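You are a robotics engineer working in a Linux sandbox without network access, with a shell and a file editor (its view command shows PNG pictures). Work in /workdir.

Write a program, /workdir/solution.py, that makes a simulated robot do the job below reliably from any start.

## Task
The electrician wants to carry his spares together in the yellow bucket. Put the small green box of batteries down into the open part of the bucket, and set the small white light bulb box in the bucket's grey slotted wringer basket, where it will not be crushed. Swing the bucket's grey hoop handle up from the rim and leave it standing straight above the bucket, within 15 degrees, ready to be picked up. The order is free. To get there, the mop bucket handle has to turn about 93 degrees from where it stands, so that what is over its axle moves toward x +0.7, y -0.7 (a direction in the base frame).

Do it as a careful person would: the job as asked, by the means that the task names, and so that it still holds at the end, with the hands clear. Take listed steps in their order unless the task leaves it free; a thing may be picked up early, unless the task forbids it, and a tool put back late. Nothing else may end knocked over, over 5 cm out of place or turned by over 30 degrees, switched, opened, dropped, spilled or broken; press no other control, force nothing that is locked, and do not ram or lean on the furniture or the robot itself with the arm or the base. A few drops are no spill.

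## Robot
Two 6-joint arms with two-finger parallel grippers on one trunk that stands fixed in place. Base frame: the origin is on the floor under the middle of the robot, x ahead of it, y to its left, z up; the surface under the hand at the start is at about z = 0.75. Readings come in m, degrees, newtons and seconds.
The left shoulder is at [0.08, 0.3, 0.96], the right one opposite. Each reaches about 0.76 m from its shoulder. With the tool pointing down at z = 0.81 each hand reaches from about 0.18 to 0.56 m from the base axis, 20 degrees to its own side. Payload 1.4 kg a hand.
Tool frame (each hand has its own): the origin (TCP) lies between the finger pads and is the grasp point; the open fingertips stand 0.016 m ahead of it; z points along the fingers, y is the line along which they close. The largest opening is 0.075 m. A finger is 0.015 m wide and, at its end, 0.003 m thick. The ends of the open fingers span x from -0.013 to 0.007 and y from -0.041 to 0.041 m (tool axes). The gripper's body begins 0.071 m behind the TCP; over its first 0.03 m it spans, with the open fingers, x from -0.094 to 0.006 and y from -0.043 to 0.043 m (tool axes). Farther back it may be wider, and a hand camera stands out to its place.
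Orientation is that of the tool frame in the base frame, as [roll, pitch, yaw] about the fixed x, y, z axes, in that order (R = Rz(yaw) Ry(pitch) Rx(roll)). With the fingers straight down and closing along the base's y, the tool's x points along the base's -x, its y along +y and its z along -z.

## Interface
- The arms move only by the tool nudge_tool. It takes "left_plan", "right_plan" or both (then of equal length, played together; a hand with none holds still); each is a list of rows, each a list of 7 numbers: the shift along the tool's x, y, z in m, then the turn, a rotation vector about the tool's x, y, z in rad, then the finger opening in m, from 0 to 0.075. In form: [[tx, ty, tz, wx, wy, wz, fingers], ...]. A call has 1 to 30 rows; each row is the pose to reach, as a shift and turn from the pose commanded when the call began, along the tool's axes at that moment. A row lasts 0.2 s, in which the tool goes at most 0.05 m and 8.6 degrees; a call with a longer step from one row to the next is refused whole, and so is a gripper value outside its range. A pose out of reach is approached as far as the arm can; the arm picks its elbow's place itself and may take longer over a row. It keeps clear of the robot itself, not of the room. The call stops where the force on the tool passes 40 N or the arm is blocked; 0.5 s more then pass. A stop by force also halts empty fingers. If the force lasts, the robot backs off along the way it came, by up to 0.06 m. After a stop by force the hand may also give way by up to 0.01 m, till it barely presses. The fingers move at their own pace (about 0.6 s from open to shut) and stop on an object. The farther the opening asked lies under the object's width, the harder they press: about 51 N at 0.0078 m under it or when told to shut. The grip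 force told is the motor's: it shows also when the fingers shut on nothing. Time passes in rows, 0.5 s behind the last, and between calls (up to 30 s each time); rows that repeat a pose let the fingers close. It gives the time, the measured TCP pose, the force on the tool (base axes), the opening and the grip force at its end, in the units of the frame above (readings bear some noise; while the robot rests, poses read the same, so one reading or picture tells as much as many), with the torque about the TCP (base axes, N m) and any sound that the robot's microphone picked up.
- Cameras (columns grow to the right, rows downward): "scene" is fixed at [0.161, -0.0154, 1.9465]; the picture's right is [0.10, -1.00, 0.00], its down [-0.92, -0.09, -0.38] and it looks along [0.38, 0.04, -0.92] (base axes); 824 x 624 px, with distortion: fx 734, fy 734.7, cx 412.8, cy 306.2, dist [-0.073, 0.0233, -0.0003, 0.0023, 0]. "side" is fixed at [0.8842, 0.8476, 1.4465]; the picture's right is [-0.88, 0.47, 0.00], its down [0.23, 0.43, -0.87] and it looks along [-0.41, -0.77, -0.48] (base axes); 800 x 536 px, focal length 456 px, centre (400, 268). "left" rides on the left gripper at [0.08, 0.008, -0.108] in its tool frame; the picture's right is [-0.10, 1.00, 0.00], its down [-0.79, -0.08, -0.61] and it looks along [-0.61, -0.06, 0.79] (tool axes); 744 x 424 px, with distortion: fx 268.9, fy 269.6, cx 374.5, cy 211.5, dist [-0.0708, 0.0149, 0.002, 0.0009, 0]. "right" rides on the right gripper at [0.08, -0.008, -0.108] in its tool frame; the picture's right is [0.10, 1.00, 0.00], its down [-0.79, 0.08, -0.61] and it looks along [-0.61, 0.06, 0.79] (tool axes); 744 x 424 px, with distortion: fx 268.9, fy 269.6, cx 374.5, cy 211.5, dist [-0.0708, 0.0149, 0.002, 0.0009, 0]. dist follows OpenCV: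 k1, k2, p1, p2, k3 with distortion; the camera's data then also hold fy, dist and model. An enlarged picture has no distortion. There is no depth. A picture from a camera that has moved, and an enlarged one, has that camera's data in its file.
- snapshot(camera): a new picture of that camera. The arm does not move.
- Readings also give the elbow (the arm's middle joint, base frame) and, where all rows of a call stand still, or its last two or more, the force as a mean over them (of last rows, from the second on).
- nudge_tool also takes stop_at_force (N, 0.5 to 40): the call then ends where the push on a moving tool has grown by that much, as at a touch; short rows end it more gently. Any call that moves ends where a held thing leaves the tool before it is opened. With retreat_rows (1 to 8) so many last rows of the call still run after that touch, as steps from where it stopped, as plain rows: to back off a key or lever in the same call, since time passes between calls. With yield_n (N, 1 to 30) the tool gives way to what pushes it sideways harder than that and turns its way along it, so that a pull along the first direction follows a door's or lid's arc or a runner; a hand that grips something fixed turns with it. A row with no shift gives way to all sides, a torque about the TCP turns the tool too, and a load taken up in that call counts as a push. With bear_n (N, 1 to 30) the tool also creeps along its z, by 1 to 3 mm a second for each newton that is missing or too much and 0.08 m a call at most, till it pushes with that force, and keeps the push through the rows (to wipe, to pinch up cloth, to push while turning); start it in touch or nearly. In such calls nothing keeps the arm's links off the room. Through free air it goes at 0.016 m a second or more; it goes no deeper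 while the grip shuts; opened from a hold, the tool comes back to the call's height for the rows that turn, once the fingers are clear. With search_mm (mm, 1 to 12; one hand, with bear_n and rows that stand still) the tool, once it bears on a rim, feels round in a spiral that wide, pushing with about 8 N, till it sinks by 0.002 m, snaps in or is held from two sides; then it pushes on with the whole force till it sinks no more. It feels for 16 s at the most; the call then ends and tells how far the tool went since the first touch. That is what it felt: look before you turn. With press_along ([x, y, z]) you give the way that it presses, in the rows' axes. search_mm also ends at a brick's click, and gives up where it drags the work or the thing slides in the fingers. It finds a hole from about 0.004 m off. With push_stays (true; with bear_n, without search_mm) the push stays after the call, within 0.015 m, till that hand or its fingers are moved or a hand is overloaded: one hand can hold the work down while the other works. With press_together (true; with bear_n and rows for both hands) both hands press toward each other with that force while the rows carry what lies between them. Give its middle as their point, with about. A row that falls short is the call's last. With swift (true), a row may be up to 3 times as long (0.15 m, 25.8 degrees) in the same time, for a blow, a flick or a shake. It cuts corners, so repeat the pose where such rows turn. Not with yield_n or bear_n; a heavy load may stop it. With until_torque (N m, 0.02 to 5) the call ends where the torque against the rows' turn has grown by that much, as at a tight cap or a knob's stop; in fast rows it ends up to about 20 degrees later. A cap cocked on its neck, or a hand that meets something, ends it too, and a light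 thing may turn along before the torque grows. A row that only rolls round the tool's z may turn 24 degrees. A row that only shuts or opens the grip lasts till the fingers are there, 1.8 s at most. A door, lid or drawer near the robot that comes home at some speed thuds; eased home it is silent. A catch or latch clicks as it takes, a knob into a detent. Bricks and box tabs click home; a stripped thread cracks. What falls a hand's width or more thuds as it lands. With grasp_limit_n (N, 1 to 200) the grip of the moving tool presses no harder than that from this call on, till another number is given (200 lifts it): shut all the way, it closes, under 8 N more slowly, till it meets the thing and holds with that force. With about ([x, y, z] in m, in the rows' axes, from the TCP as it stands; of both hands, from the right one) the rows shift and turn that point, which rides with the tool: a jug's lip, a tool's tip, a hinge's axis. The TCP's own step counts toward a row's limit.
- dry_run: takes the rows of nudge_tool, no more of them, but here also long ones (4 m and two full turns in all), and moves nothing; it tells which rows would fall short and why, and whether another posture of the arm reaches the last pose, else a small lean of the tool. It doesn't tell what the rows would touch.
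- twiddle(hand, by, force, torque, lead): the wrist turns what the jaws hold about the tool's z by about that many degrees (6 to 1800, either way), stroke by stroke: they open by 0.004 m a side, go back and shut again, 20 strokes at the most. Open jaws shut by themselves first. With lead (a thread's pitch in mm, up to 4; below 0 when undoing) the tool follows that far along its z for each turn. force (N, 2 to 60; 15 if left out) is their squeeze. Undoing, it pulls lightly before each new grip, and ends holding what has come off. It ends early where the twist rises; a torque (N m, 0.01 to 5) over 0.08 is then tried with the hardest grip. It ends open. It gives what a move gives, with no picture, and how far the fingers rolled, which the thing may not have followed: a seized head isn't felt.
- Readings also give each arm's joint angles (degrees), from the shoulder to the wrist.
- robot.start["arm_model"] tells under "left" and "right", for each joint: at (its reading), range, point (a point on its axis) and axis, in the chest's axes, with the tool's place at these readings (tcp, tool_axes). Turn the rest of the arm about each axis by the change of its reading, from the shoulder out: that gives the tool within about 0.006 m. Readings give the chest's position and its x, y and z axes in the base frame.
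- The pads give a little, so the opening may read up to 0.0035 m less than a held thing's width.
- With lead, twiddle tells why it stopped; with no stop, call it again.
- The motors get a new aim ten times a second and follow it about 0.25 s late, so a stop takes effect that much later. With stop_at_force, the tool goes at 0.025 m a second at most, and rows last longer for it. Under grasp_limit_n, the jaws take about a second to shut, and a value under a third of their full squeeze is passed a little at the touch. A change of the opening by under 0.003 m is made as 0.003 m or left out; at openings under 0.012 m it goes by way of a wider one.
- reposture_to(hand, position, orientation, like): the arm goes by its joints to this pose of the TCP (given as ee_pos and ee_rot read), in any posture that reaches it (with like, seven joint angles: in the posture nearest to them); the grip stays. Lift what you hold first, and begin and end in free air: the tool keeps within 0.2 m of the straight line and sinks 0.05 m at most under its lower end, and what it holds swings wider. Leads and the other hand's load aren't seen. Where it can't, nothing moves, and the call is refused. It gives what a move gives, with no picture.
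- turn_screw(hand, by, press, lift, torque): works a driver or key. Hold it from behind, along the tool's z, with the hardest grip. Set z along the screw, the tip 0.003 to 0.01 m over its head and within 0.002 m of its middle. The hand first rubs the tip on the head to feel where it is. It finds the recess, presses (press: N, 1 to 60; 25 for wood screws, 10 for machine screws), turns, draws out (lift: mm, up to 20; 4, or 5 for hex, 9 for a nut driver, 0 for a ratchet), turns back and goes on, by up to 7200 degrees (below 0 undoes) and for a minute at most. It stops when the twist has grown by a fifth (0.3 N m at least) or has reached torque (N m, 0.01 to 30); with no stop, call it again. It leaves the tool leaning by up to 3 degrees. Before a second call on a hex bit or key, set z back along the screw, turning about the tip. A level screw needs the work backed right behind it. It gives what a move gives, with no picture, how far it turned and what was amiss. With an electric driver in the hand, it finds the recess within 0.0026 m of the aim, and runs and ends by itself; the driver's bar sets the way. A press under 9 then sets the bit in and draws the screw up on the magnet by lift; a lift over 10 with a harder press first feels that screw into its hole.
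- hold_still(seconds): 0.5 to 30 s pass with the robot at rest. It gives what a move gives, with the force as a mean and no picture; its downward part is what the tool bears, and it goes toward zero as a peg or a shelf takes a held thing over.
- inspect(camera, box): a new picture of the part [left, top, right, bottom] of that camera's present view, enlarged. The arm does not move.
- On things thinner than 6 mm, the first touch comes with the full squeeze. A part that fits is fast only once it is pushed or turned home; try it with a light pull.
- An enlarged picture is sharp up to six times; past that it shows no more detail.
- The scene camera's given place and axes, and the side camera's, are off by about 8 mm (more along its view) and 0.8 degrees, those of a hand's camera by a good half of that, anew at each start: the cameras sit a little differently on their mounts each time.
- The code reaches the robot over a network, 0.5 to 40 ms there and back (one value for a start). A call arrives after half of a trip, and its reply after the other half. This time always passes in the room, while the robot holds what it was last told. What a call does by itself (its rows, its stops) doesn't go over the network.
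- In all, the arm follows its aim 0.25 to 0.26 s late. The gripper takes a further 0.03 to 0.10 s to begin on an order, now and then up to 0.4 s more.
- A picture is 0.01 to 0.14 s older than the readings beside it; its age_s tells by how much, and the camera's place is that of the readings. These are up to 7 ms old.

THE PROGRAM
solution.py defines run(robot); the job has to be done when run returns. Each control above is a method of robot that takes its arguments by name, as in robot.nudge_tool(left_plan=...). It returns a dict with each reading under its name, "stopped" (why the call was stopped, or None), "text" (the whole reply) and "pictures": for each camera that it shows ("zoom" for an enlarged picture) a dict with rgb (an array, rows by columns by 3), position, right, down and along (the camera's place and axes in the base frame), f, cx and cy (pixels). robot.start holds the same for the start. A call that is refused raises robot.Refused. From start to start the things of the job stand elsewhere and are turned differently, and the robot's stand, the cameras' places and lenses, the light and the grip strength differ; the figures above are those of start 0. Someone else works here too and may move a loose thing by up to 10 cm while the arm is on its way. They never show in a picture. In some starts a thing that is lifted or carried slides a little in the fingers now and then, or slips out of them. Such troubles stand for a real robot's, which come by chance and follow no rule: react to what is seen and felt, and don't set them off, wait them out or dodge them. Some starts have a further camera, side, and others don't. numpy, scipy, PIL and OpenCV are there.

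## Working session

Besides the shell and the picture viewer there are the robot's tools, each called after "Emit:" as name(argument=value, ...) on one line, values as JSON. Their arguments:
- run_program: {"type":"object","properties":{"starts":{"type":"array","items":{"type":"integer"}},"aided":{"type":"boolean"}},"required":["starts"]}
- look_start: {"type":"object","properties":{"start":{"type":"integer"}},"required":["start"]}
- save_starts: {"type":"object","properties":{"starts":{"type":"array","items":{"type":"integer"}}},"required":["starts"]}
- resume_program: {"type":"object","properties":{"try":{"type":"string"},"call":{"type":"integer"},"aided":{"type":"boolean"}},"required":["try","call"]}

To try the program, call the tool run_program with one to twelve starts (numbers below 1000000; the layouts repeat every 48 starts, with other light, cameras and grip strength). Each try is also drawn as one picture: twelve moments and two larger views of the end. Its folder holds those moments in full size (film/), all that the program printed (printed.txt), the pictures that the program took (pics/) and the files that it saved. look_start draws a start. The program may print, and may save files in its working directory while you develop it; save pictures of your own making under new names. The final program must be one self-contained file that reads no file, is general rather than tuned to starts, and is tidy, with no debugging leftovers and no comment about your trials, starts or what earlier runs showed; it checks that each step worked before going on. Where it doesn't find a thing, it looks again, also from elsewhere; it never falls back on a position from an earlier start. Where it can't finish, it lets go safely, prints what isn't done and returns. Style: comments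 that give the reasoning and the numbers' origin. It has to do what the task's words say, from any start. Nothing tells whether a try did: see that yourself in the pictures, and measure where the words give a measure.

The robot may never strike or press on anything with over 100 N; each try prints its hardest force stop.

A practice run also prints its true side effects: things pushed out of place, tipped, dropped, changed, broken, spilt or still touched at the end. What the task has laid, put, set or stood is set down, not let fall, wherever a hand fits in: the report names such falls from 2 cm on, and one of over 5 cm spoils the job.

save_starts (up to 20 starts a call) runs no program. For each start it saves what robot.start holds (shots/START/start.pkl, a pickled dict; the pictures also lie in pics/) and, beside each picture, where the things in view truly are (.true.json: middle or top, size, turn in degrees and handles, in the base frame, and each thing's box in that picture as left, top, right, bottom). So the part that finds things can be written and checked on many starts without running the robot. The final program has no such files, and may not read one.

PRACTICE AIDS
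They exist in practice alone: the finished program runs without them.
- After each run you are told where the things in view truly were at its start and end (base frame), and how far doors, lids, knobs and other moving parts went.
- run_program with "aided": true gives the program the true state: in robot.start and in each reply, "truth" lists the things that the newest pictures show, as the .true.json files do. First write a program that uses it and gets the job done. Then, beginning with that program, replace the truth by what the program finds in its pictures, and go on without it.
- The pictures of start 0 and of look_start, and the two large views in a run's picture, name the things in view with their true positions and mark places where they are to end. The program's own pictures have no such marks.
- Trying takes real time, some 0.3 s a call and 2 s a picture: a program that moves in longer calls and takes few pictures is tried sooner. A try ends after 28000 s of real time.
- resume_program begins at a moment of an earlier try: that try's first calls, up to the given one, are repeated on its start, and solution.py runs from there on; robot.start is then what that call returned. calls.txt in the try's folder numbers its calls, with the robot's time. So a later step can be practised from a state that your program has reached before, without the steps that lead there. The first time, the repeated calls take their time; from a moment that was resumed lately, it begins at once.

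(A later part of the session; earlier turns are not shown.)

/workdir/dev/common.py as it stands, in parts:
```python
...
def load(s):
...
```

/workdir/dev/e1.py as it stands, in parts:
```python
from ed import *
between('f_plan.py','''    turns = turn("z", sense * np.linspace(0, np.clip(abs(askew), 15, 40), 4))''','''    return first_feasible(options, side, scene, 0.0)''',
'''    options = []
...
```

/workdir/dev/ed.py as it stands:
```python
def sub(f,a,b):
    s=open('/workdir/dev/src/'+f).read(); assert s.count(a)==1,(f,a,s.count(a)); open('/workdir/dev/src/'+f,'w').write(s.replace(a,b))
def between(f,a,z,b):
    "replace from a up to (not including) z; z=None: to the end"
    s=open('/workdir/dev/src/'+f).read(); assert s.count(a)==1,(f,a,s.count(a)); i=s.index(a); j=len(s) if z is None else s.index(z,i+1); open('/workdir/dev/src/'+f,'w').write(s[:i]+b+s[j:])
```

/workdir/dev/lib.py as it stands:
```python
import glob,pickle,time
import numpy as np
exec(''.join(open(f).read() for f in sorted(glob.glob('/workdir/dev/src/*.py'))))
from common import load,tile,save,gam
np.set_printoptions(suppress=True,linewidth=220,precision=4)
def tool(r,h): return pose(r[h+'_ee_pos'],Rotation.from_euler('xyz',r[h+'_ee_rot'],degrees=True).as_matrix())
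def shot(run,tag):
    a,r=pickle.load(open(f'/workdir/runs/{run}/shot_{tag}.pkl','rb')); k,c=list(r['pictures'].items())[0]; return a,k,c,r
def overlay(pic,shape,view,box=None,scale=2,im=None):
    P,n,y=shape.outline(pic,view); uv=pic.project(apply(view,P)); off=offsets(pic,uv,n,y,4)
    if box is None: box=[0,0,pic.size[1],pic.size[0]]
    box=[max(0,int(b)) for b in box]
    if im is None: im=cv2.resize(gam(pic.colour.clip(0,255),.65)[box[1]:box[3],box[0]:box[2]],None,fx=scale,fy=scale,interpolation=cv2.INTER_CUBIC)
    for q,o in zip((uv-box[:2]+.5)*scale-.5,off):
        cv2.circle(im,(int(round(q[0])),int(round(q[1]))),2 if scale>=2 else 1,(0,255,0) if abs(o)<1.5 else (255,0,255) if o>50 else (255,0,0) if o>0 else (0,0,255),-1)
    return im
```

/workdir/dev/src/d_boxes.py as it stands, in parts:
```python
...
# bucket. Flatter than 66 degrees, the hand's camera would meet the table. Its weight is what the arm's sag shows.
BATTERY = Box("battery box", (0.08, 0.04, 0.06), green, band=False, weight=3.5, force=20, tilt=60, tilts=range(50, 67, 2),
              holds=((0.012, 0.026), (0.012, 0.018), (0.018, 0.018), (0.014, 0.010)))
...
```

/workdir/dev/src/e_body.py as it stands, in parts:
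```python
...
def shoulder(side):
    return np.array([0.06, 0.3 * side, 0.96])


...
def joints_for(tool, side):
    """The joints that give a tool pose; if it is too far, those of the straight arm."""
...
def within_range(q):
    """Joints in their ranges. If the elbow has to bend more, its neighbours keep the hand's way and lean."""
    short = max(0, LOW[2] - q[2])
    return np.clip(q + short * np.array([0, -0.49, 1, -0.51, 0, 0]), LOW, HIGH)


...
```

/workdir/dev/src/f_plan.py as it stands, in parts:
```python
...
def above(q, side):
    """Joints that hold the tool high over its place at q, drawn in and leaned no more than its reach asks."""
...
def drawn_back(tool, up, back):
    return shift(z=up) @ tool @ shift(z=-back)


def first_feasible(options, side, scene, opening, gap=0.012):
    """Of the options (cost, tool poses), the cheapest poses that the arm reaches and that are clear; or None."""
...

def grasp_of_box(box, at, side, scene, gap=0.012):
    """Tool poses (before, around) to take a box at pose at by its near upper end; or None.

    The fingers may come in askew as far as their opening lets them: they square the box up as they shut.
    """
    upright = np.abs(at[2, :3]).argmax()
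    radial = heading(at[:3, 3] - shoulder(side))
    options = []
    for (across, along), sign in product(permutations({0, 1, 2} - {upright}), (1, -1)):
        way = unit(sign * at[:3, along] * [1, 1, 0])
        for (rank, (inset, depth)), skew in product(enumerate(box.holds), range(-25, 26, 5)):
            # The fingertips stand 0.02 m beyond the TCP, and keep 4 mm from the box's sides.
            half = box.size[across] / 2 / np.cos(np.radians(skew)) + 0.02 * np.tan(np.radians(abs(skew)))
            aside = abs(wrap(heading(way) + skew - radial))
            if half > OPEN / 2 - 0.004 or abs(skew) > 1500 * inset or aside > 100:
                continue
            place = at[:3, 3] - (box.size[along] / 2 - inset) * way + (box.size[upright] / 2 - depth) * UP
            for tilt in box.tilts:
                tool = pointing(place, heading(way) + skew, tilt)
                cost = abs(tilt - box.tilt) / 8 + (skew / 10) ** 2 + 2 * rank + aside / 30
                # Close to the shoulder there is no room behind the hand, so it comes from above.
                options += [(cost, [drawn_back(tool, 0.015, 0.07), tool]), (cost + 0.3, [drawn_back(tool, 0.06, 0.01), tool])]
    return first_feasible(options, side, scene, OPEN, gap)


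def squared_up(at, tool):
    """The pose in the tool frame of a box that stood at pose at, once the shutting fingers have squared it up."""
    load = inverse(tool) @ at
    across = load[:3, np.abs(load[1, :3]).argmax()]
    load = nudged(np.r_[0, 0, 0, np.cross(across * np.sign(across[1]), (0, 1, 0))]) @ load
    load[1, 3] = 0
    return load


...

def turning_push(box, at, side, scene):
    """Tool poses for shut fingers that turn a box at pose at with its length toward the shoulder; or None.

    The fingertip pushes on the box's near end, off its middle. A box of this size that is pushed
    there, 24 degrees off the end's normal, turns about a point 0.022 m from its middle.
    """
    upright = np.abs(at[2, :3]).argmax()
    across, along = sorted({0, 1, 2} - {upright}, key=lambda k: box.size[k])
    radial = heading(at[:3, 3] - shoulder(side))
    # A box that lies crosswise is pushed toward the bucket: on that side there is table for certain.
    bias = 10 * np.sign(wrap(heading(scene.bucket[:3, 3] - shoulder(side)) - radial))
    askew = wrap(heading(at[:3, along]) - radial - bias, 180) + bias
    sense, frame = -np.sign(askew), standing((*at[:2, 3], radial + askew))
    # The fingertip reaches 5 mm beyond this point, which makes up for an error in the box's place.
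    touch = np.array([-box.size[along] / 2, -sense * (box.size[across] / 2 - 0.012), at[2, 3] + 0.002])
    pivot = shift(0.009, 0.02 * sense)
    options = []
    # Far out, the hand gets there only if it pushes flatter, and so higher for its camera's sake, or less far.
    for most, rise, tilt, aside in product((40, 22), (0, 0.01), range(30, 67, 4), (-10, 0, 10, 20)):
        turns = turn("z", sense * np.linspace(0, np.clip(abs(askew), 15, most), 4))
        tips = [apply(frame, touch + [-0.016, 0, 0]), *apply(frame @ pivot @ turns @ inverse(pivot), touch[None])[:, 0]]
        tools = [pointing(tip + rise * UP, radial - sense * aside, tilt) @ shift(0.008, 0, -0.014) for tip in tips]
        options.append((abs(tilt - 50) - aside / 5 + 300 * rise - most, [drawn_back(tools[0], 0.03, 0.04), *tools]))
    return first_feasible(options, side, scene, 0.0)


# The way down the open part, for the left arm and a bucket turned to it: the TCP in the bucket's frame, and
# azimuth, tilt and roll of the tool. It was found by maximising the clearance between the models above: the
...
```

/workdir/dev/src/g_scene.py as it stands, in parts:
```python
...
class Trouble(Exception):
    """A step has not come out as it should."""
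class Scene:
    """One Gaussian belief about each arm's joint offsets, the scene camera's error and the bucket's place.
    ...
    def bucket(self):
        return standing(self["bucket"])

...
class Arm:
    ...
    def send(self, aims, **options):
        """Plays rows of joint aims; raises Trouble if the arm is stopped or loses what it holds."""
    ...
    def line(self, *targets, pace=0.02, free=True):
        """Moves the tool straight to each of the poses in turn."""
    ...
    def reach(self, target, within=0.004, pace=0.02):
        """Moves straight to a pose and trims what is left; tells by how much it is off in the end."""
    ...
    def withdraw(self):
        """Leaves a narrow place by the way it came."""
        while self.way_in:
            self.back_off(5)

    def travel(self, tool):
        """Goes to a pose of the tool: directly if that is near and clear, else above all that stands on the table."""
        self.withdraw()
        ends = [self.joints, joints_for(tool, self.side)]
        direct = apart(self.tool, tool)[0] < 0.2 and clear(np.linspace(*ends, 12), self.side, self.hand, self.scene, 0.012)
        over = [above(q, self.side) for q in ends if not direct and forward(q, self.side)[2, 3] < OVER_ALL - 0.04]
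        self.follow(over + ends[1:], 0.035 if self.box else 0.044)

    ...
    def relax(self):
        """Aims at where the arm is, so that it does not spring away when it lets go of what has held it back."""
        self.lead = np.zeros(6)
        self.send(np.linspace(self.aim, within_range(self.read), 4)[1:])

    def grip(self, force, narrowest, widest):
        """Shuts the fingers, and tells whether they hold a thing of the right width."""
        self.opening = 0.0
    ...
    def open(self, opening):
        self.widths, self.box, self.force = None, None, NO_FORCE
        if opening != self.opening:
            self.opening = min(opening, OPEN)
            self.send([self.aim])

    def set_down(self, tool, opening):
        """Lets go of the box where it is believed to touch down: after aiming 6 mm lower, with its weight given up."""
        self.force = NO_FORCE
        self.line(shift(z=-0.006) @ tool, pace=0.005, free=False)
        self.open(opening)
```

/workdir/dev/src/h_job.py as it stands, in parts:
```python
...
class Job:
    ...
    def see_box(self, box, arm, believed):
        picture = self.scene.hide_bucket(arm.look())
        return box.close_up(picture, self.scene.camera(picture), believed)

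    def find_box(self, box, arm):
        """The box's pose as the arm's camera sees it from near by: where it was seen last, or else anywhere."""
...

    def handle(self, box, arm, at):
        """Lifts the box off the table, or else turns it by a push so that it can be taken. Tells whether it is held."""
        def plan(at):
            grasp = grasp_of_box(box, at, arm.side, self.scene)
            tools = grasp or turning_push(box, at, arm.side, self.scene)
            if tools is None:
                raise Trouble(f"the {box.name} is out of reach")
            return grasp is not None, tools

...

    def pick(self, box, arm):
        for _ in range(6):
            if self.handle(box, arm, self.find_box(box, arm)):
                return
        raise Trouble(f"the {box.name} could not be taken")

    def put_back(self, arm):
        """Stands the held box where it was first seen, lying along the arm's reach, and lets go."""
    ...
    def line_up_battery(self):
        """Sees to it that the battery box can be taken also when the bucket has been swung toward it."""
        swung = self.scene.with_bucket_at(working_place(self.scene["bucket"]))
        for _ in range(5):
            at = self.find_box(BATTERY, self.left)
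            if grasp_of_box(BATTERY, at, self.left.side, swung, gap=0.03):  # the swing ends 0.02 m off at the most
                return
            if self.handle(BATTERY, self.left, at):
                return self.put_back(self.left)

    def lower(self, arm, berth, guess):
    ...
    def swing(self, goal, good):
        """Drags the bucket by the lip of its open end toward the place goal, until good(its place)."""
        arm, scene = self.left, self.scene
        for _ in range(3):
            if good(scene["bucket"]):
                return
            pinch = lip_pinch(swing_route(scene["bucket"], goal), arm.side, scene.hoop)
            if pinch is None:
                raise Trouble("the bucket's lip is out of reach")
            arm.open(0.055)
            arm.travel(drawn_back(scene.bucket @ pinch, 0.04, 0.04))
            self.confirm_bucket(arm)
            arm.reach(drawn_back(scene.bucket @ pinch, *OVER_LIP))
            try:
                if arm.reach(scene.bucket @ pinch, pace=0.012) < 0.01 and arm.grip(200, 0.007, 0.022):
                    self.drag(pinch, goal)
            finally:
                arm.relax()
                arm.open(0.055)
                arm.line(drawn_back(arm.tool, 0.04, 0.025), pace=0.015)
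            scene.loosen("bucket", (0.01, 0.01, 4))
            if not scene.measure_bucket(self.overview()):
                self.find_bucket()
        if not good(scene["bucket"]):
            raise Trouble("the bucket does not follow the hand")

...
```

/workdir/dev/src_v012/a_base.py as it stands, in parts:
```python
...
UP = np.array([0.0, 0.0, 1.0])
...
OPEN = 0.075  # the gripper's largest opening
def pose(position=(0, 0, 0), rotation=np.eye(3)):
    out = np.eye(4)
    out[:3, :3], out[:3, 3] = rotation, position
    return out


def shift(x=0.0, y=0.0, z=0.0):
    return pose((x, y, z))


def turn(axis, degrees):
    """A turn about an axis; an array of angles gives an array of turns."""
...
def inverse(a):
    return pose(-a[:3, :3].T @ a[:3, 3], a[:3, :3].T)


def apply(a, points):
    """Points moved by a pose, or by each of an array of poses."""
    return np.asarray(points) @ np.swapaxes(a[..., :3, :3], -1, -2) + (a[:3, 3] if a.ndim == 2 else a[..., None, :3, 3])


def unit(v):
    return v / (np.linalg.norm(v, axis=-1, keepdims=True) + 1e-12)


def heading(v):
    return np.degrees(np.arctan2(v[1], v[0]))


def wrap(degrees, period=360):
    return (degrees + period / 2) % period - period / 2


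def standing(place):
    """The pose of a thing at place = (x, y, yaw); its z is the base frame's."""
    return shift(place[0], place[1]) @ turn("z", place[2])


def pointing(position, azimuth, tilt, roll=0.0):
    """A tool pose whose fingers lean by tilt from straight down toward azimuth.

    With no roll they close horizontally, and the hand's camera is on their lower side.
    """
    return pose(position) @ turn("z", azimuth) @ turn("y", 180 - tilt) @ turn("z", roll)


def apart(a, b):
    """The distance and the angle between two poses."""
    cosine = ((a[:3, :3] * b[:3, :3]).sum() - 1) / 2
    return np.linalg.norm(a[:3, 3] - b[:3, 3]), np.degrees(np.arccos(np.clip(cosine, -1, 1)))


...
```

View /tmp/edge.png

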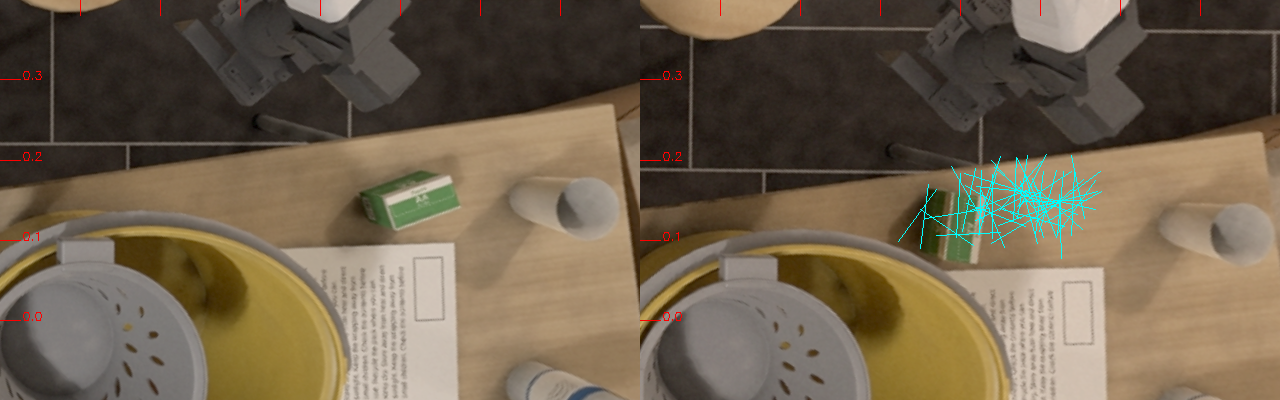

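View /workdir/start0/pics/000_scene.png

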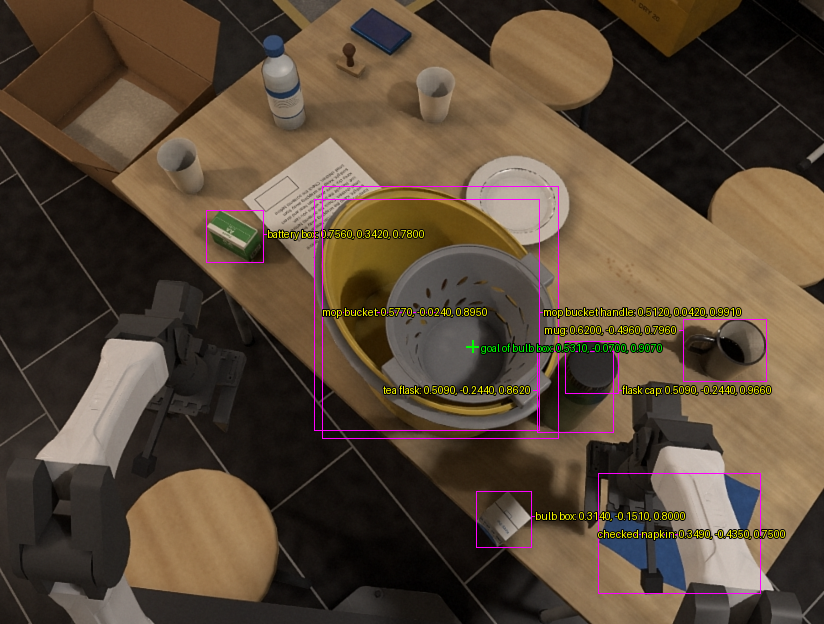

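```bash
cd /workdir/dev; export OMP_NUM_THREADS=1; cp -r src src_v015; cat > e2.py <<'E'
from ed import *
between('f_plan.py','def grasp_of_box(','def squared_up(','''def grasp_of_box(box, at, side, scene, gap=0.012, firm=True):
    """Tool poses (before, around) to take a box at pose at by its near upper end; or None.

    The fingers square up a box that they take a little askew. If the hold need not be firm enough to carry
    it, they may come in as far askew as their opening lets them, and catch just the end's farther corner.
    """
    upright = np.abs(at[2, :3]).argmax()
    radial = heading(at[:3, 3] - shoulder(side))
    holds, most = (box.holds, 15) if firm else ([*box.holds, (0.005, 0.018)], 48)
    options = []
    for (across, along), sign in product(permutations({0, 1, 2} - {upright}), (1, -1)):
        way, width = heading(sign * at[:3, along]), box.size[across]
        end = standing((*at[:2, 3], way)) @ shift(-box.size[along] / 2, 0, at[2, 3] + box.size[upright] / 2)
        for (rank, (inset, depth)), skew in product(enumerate(holds), range(-most, most + 1, 3)):
            # The fingertips stand 0.018 m beyond the TCP: they pass that corner by bite, and enclose span of the box.
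            sin, cos = np.sin(np.radians(abs(skew))), np.cos(np.radians(skew))
            bite = inset + 0.018 - width / 2 * sin
            span, aside = (width + bite * sin) / cos, abs(wrap(way + skew - radial))
            if bite < 0.008 or span > OPEN - 0.007 or aside > 100:
                continue
            place = apply(end @ turn("z", skew), (inset, np.sign(skew) * (width * cos - span) / 2, -depth))
            for tilt in box.tilts:
                tool = pointing(place, way + skew, tilt)
                cost = abs(tilt - box.tilt) / 8 + (skew / 10) ** 2 + 2 * rank + aside / 30
                # Close to the shoulder there is no room behind the hand, so it comes from above.
                options += [(cost, [drawn_back(tool, 0.015, 0.07), tool]), (cost + 0.3, [drawn_back(tool, 0.06, 0.01), tool])]
    return first_feasible(options, side, scene, OPEN, gap)


def twist_of_box(box, at, side, scene):
    """Tool poses that catch a box at pose at and turn it on the spot, its length toward the shoulder; or None."""
    grasp = grasp_of_box(box, at, side, scene, firm=False)
    if grasp is None:
        return None
    middle = pose(at[:3, 3])
    aside = wrap(heading(grasp[1][:3, 2]) - heading(at[:3, 3] - shoulder(side)))
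    # The box may stay askew in the fingers, so the hand goes on beyond the line of reach if it can.
    options = [(-beyond, [*grasp, *(middle @ turn("z", np.linspace(0, -aside - beyond * np.sign(aside), 6)[1:])
                                    @ inverse(middle) @ grasp[1])]) for beyond in (12, 6, 0, -6)]
    return first_feasible(options, side, scene, OPEN)


''')
between('f_plan.py','def turning_push(','# The way down the open part','''def turning_push(box, at, side, scene):
    """Tool poses for shut fingers that turn a crosswise box at pose at with its length toward the shoulder; or None.

    The fingertip pushes toward the bucket, where there is table for certain: on the box's end, 35 degrees off
    its normal. A box that stands on its four corners then turns about a point 0.068 m from its middle.
    """
    upright = np.abs(at[2, :3]).argmax()
    across, along = sorted({0, 1, 2} - {upright}, key=lambda k: box.size[k])
    radial = heading(at[:3, 3] - shoulder(side))
    sense = np.sign(wrap(radial - heading(scene.bucket[:3, 3] - shoulder(side))))
    askew = wrap(heading(at[:3, along]) - radial + 90 * sense, 180) - 90 * sense
    frame, pivot = standing((*at[:2, 3], radial + askew)), shift(0.039, 0.056 * sense)
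    # The fingertip reaches 5 mm beyond this point, which makes up for an error in the box's place.
    touch = np.array([-box.size[along] / 2, -sense * (box.size[across] / 2 - 0.016), at[2, 3] + 0.002])
    turns = turn("z", sense * np.linspace(0, 35, 5))
    tips = [apply(frame, touch + [-0.016, 0, 0]), *apply(frame @ pivot @ turns @ inverse(pivot), touch[None])[:, 0]]
    options = []
    # Far out, the hand gets there only if it pushes flatter, and so higher for its camera's sake.
    for rise, tilt, aside in product((0, 0.01), range(30, 67, 4), (0, 10, 20)):
        tools = [pointing(tip + rise * UP, radial - sense * aside, tilt) @ shift(0.008, 0, -0.014) for tip in tips]
        options.append((abs(tilt - 50) - aside / 2 + 300 * rise, [drawn_back(tools[0], 0.03, 0.04), *tools]))
    return first_feasible(options, side, scene, 0.0)


''')
between('h_job.py','    def handle(','    def pick(','''    def handle(self, box, arm, at, lift=True):
        """Lifts the box off the table if it can and may, or else turns it so that it can be taken."""
        def plan(at):
            ways = [(self.lift, grasp_of_box)] * lift + [(self.twist, twist_of_box), (self.push, turning_push)]
            for act, planner in ways:
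                tools = planner(box, at, arm.side, self.scene)
                if tools is not None:
                    return act, tools
            raise Trouble(f"the {box.name} is out of reach")

        arm.travel(plan(at)[1][0])
        before, at = at, self.see_box(box, arm, at)
        if at is None or apart(before, at)[0] > 0.02:
            return  # it has been moved meanwhile
        act, tools = plan(at)
        arm.reach(tools[0])
        arm.way_in = [arm.joints]
        act(box, arm, at, tools[1:])

    def lift(self, box, arm, at, tools):
        width = box.size[np.abs(tools[0][:3, 1] @ at[:3, :3]).argmax()]
        if arm.reach(tools[0], pace=0.012) < 0.01 and arm.grip(box.force, width - 0.008, width + 0.005):
            arm.box, arm.load, arm.force, arm.way_in = box, squared_up(at, arm.tool), box.weight * UP, []
            arm.line(drawn_back(arm.tool, 0.05, 0.01), pace=0.01)
        else:
            arm.let_go(OPEN, 0.03, 0.04)

    def twist(self, box, arm, at, tools):
        if arm.reach(tools[0], pace=0.012) < 0.01 and arm.grip(0.6 * box.force, box.size.min() - 0.008, OPEN - 0.005):
            arm.line(*tools[1:], pace=0.012, free=False)
        arm.let_go(OPEN, 0.03, 0.04)

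    def push(self, box, arm, at, tools):
        arm.open(0.0)
        arm.reach(tools[0], pace=0.015)
        arm.line(tools[1], pace=0.006, free=False)
        # Pushed off its middle, the box slides at about half its weight.
        arm.force = 0.5 * box.weight * unit((tools[2] - tools[0])[:3, 3])
        arm.line(*tools[2:], pace=0.006, free=False)
        arm.let_go(0.0, 0.04, 0.04)

''')
sub('h_job.py','''            if self.handle(box, arm, self.find_box(box, arm)):
                return
''','''            self.handle(box, arm, self.find_box(box, arm))
            if arm.box:
                return
''')
sub('h_job.py','''            if self.handle(BATTERY, self.left, at):
                return self.put_back(self.left)
''','''            self.handle(BATTERY, self.left, at, lift=False)
''')
sub('g_scene.py','''    def set_down(self''','''    def let_go(self, opening, up, back):
        """Opens the fingers and draws them back. If that is cut short, the next travel begins with it."""
        self.way_in = [joints_for(drawn_back(self.tool, up, back), self.side)]
        self.open(opening)
        self.withdraw()

    def set_down(self''')
sub('h_job.py','''                arm.open(0.055)
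                arm.line(drawn_back(arm.tool, 0.04, 0.025), pace=0.015)
''','''                arm.let_go(0.055, 0.04, 0.025)
''')
sub('g_scene.py','''        self.lead = np.zeros(6)
        self.send(np.linspace(self.aim, within_range(self.read), 4)[1:])
''','''        self.lead = np.zeros(6)
        for _ in range(3):
            if np.abs(self.aim - self.read).max() > 1:
                self.send(np.linspace(self.aim, within_range(self.read), 4)[1:])
''')
E
python e2.py; cat > cover.py <<'E'
from lib import *
import collections
def way(at,sc):
    for n,f in (('G',grasp_of_box),('T',twist_of_box),('P',turning_push)):
        t=f(BATTERY,at,1,sc)
        if t is not None:
            if n=='T': n+='%d'%abs(wrap(heading(t[1][:3,2])-heading(at[:3,0]),180))
            return n
    return 'X'
for dr in (0,.012,.025):
    out=[]; t0=time.time()
    for k in range(48):
        st,tr=load(k); sc=Scene(); sc.mean[18:]=np.r_[tr['mop bucket']['centre'][:2],45.]; sc.mean[18]+=dr
        at=shift(dr)@pose(tr['battery box']['centre'])@turn('z',tr['battery box']['yaw']); w=way(at,sc)
        if w!='G': out.append('%d:%s'%(k,w))
    print(dr,' '.join(out),'%.1fs'%((time.time()-t0)/48))
E
python cover.py
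```

```text
0 0:T24 3:T27 4:T33 7:X 10:P 11:X 14:T39 16:T21 17:T21 20:P 21:T30 26:T33 28:P 33:T27 34:T33 35:T27 36:X 38:T39 39:T27 47:T39 0.2s
0.012 0:T30 3:T30 4:T39 7:X 10:X 11:X 14:P 16:T21 17:T26 19:T21 20:P 21:T36 23:T27 26:T36 28:X 33:T33 34:T42 35:T33 36:X 38:P 39:T30 47:T44 0.2s
0.025 0:T39 1:X 3:T33 4:T45 7:X 9:T21 10:X 11:X 13:T24 14:P 16:T21 17:T35 18:T24 19:X 20:P 21:P 23:T39 26:T39 28:X 29:T24 33:P 34:X 35:T39 36:X 38:P 39:T35 46:T27 47:P 0.2s
```

```bash
cd /workdir/dev; export OMP_NUM_THREADS=1; cat > e3.py <<'E'
from ed import *
sub('f_plan.py','''([*box.holds, (0.005, 0.018)], 48)''','''([*box.holds, (0.005, 0.018), (0.005, 0.004)], 48)''')
sub('d_boxes.py','tilts=range(50, 67, 2)','tilts=range(50, 71, 2)')
between('f_plan.py','''    options = []
    # Far out, the hand gets there only if it pushes flatter''','''    return first_feasible(options, side, scene, 0.0)''','''    options = []
    # Rolled on its side, the hand can lie flat and reach far, and it pushes with the fingers' straight edge.
    for tilt, aside in product(range(40, 81, 5), (0, 7, 14, 21)):
        tools = [pointing(tip, radial - sense * aside, tilt, -90 * sense) @ shift(-0.006, 0, -0.016) for tip in tips]
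        options.append((abs(tilt - 60) / 2 - aside, [drawn_back(tools[0], 0.03, 0.04), *tools]))
''')
sub('f_plan.py','''    frame, pivot = standing((*at[:2, 3], radial + askew)), shift(0.039, 0.056 * sense)
''','''    if abs(abs(askew) - 90) > 45:
        return None
    frame, pivot = standing((*at[:2, 3], radial + askew)), shift(0.039, 0.056 * sense)
''')
E
python e3.py; python - <<'E'
from lib import *
print(pointing((0,0,0),0,70,-90)[:3,:3].round(2))
E
python cover.py
```

```text
[[-0.   -0.34  0.94]
 [-1.    0.    0.  ]
 [-0.   -0.94 -0.34]]
0 0:T24 3:T27 4:T33 7:T45 10:P 11:P 14:T39 16:T21 17:T21 20:P 21:T30 26:T33 28:T45 33:T27 34:T33 35:T27 36:T45 38:T24 39:T27 47:T39 0.2s
0.012 0:T30 3:T30 4:T39 7:X 10:P 11:P 14:T36 16:T21 17:T26 19:T9 20:P 21:T36 23:T27 26:T36 28:P 33:T24 34:T30 35:T33 36:X 38:T33 39:T30 47:T42 0.2s
0.025 0:T39 1:T15 3:T33 4:T39 7:X 9:T21 10:P 11:X 13:T24 14:P 16:T21 17:T35 18:T24 19:X 20:P 21:T39 23:T23 26:T39 28:X 29:T24 33:T36 34:X 35:T39 36:X 38:P 39:T35 46:T27 47:T45 0.3s
```

```bash
cd /workdir/dev; ls; wc -l src/*.py; cat build.sh; cat src/a_base.py
```

```text
a.png
b.png
build.sh
common.py
cover.py
d1.txt
d2.txt
dry.py
e1.py
e2.py
e3.py
ed.py
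exp1.py
exp2.py
fitb.py
gen1.py
hand.pkl
handfit.py
hoopexp.py
kin.py
lib.py
lib0.py
o.png
o1.txt
o2.txt
opt1.py
opt2.py
opt3.py
ov0.png
ov1.png
ov2.png
ov3.png
path1.py
shape.py
shape2.py
src
src_v012
src_v015
t1.py
t10.py
t11.py
t12.py
t13.py
t14.py
t15.py
t16.pkl
t16.py
t17.py
t18.py
t19.py
t2.py
t20.py
t21.py
t22.py
t23.py
t3.py
t30.pkl
t30.py
t31.py
t32.py
t33.py
t34.py
t35.py
t36.py
t37.py
t38.py
t39.py
t4.py
t40.py
t41.py
t42.py
t43.py
t44.py
t5.py
t6.py
t7.py
t8.pkl
t8.py
t9.py
tail.py
vis.py
   92 src/a_base.py
  275 src/b_vision.py
  112 src/c_models.py
  172 src/d_boxes.py
  145 src/e_body.py
  307 src/f_plan.py
  250 src/g_scene.py
  375 src/h_job.py
 1728 total
#!/bin/bash
# build.sh dev LIMIT | final
cd /workdir/dev
cat src/*.py > ../solution.py
if [ "$1" = dev ]; then sed "s/LIMIT/$2/" tail.py >> ../solution.py; fi
python -m py_compile ../solution.py && wc -l ../solution.py; python -m pyflakes ../solution.py 2>/dev/null | head
from itertools import chain, islice, permutations, product

import cv2
import numpy as np
from scipy.linalg import block_diag
from scipy.optimize import minimize
from scipy.spatial import cKDTree
from scipy.spatial.transform import Rotation

# ---------------------------------------------------------------- geometry
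# Poses are 4x4 matrices; lengths are in m and angles in degrees.

UP = np.array([0.0, 0.0, 1.0])
TABLE = 0.75  # height of the table top, as the task gives it
OPEN = 0.075  # the gripper's largest opening


def pose(position=(0, 0, 0), rotation=np.eye(3)):
    out = np.eye(4)
    out[:3, :3], out[:3, 3] = rotation, position
    return out


def shift(x=0.0, y=0.0, z=0.0):
    return pose((x, y, z))


def turn(axis, degrees):
    """A turn about an axis; an array of angles gives an array of turns."""
    i, j = {"x": (1, 2), "y": (2, 0), "z": (0, 1)}[axis]
    c, s = np.cos(np.radians(degrees)), np.sin(np.radians(degrees))
    out = np.eye(4) + np.zeros(np.shape(degrees) + (4, 4))
    out[..., i, i], out[..., i, j], out[..., j, i], out[..., j, j] = c, -s, s, c
    return out


def nudged(step):
    """The pose of a shift (m) and a rotation vector (rad)."""
    return pose(step[:3], Rotation.from_rotvec(step[3:]).as_matrix())


def step_of(a):
    return np.r_[a[:3, 3], Rotation.from_matrix(a[:3, :3]).as_rotvec()]


def inverse(a):
    return pose(-a[:3, :3].T @ a[:3, 3], a[:3, :3].T)


def apply(a, points):
    """Points moved by a pose, or by each of an array of poses."""
    return np.asarray(points) @ np.swapaxes(a[..., :3, :3], -1, -2) + (a[:3, 3] if a.ndim == 2 else a[..., None, :3, 3])


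def unit(v):
    return v / (np.linalg.norm(v, axis=-1, keepdims=True) + 1e-12)


def heading(v):
    return np.degrees(np.arctan2(v[1], v[0]))


def wrap(degrees, period=360):
    return (degrees + period / 2) % period - period / 2


def standing(place):
    """The pose of a thing at place = (x, y, yaw); its z is the base frame's."""
    return shift(place[0], place[1]) @ turn("z", place[2])


def pointing(position, azimuth, tilt, roll=0.0):
    """A tool pose whose fingers lean by tilt from straight down toward azimuth.

    With no roll they close horizontally, and the hand's camera is on their lower side.
    """
    return pose(position) @ turn("z", azimuth) @ turn("y", 180 - tilt) @ turn("z", roll)


def apart(a, b):
    """The distance and the angle between two poses."""
    cosine = ((a[:3, :3] * b[:3, :3]).sum() - 1) / 2
    return np.linalg.norm(a[:3, 3] - b[:3, 3]), np.degrees(np.arccos(np.clip(cosine, -1, 1)))


def ramp(x, low, high):
    return np.clip((x - low) / (high - low), 0, 1)


def cheapest(options):
    """The second of the pair (cost, thing) whose cost is least, or None."""
    return min(options, key=lambda option: option[0], default=(0, None))[1]
```

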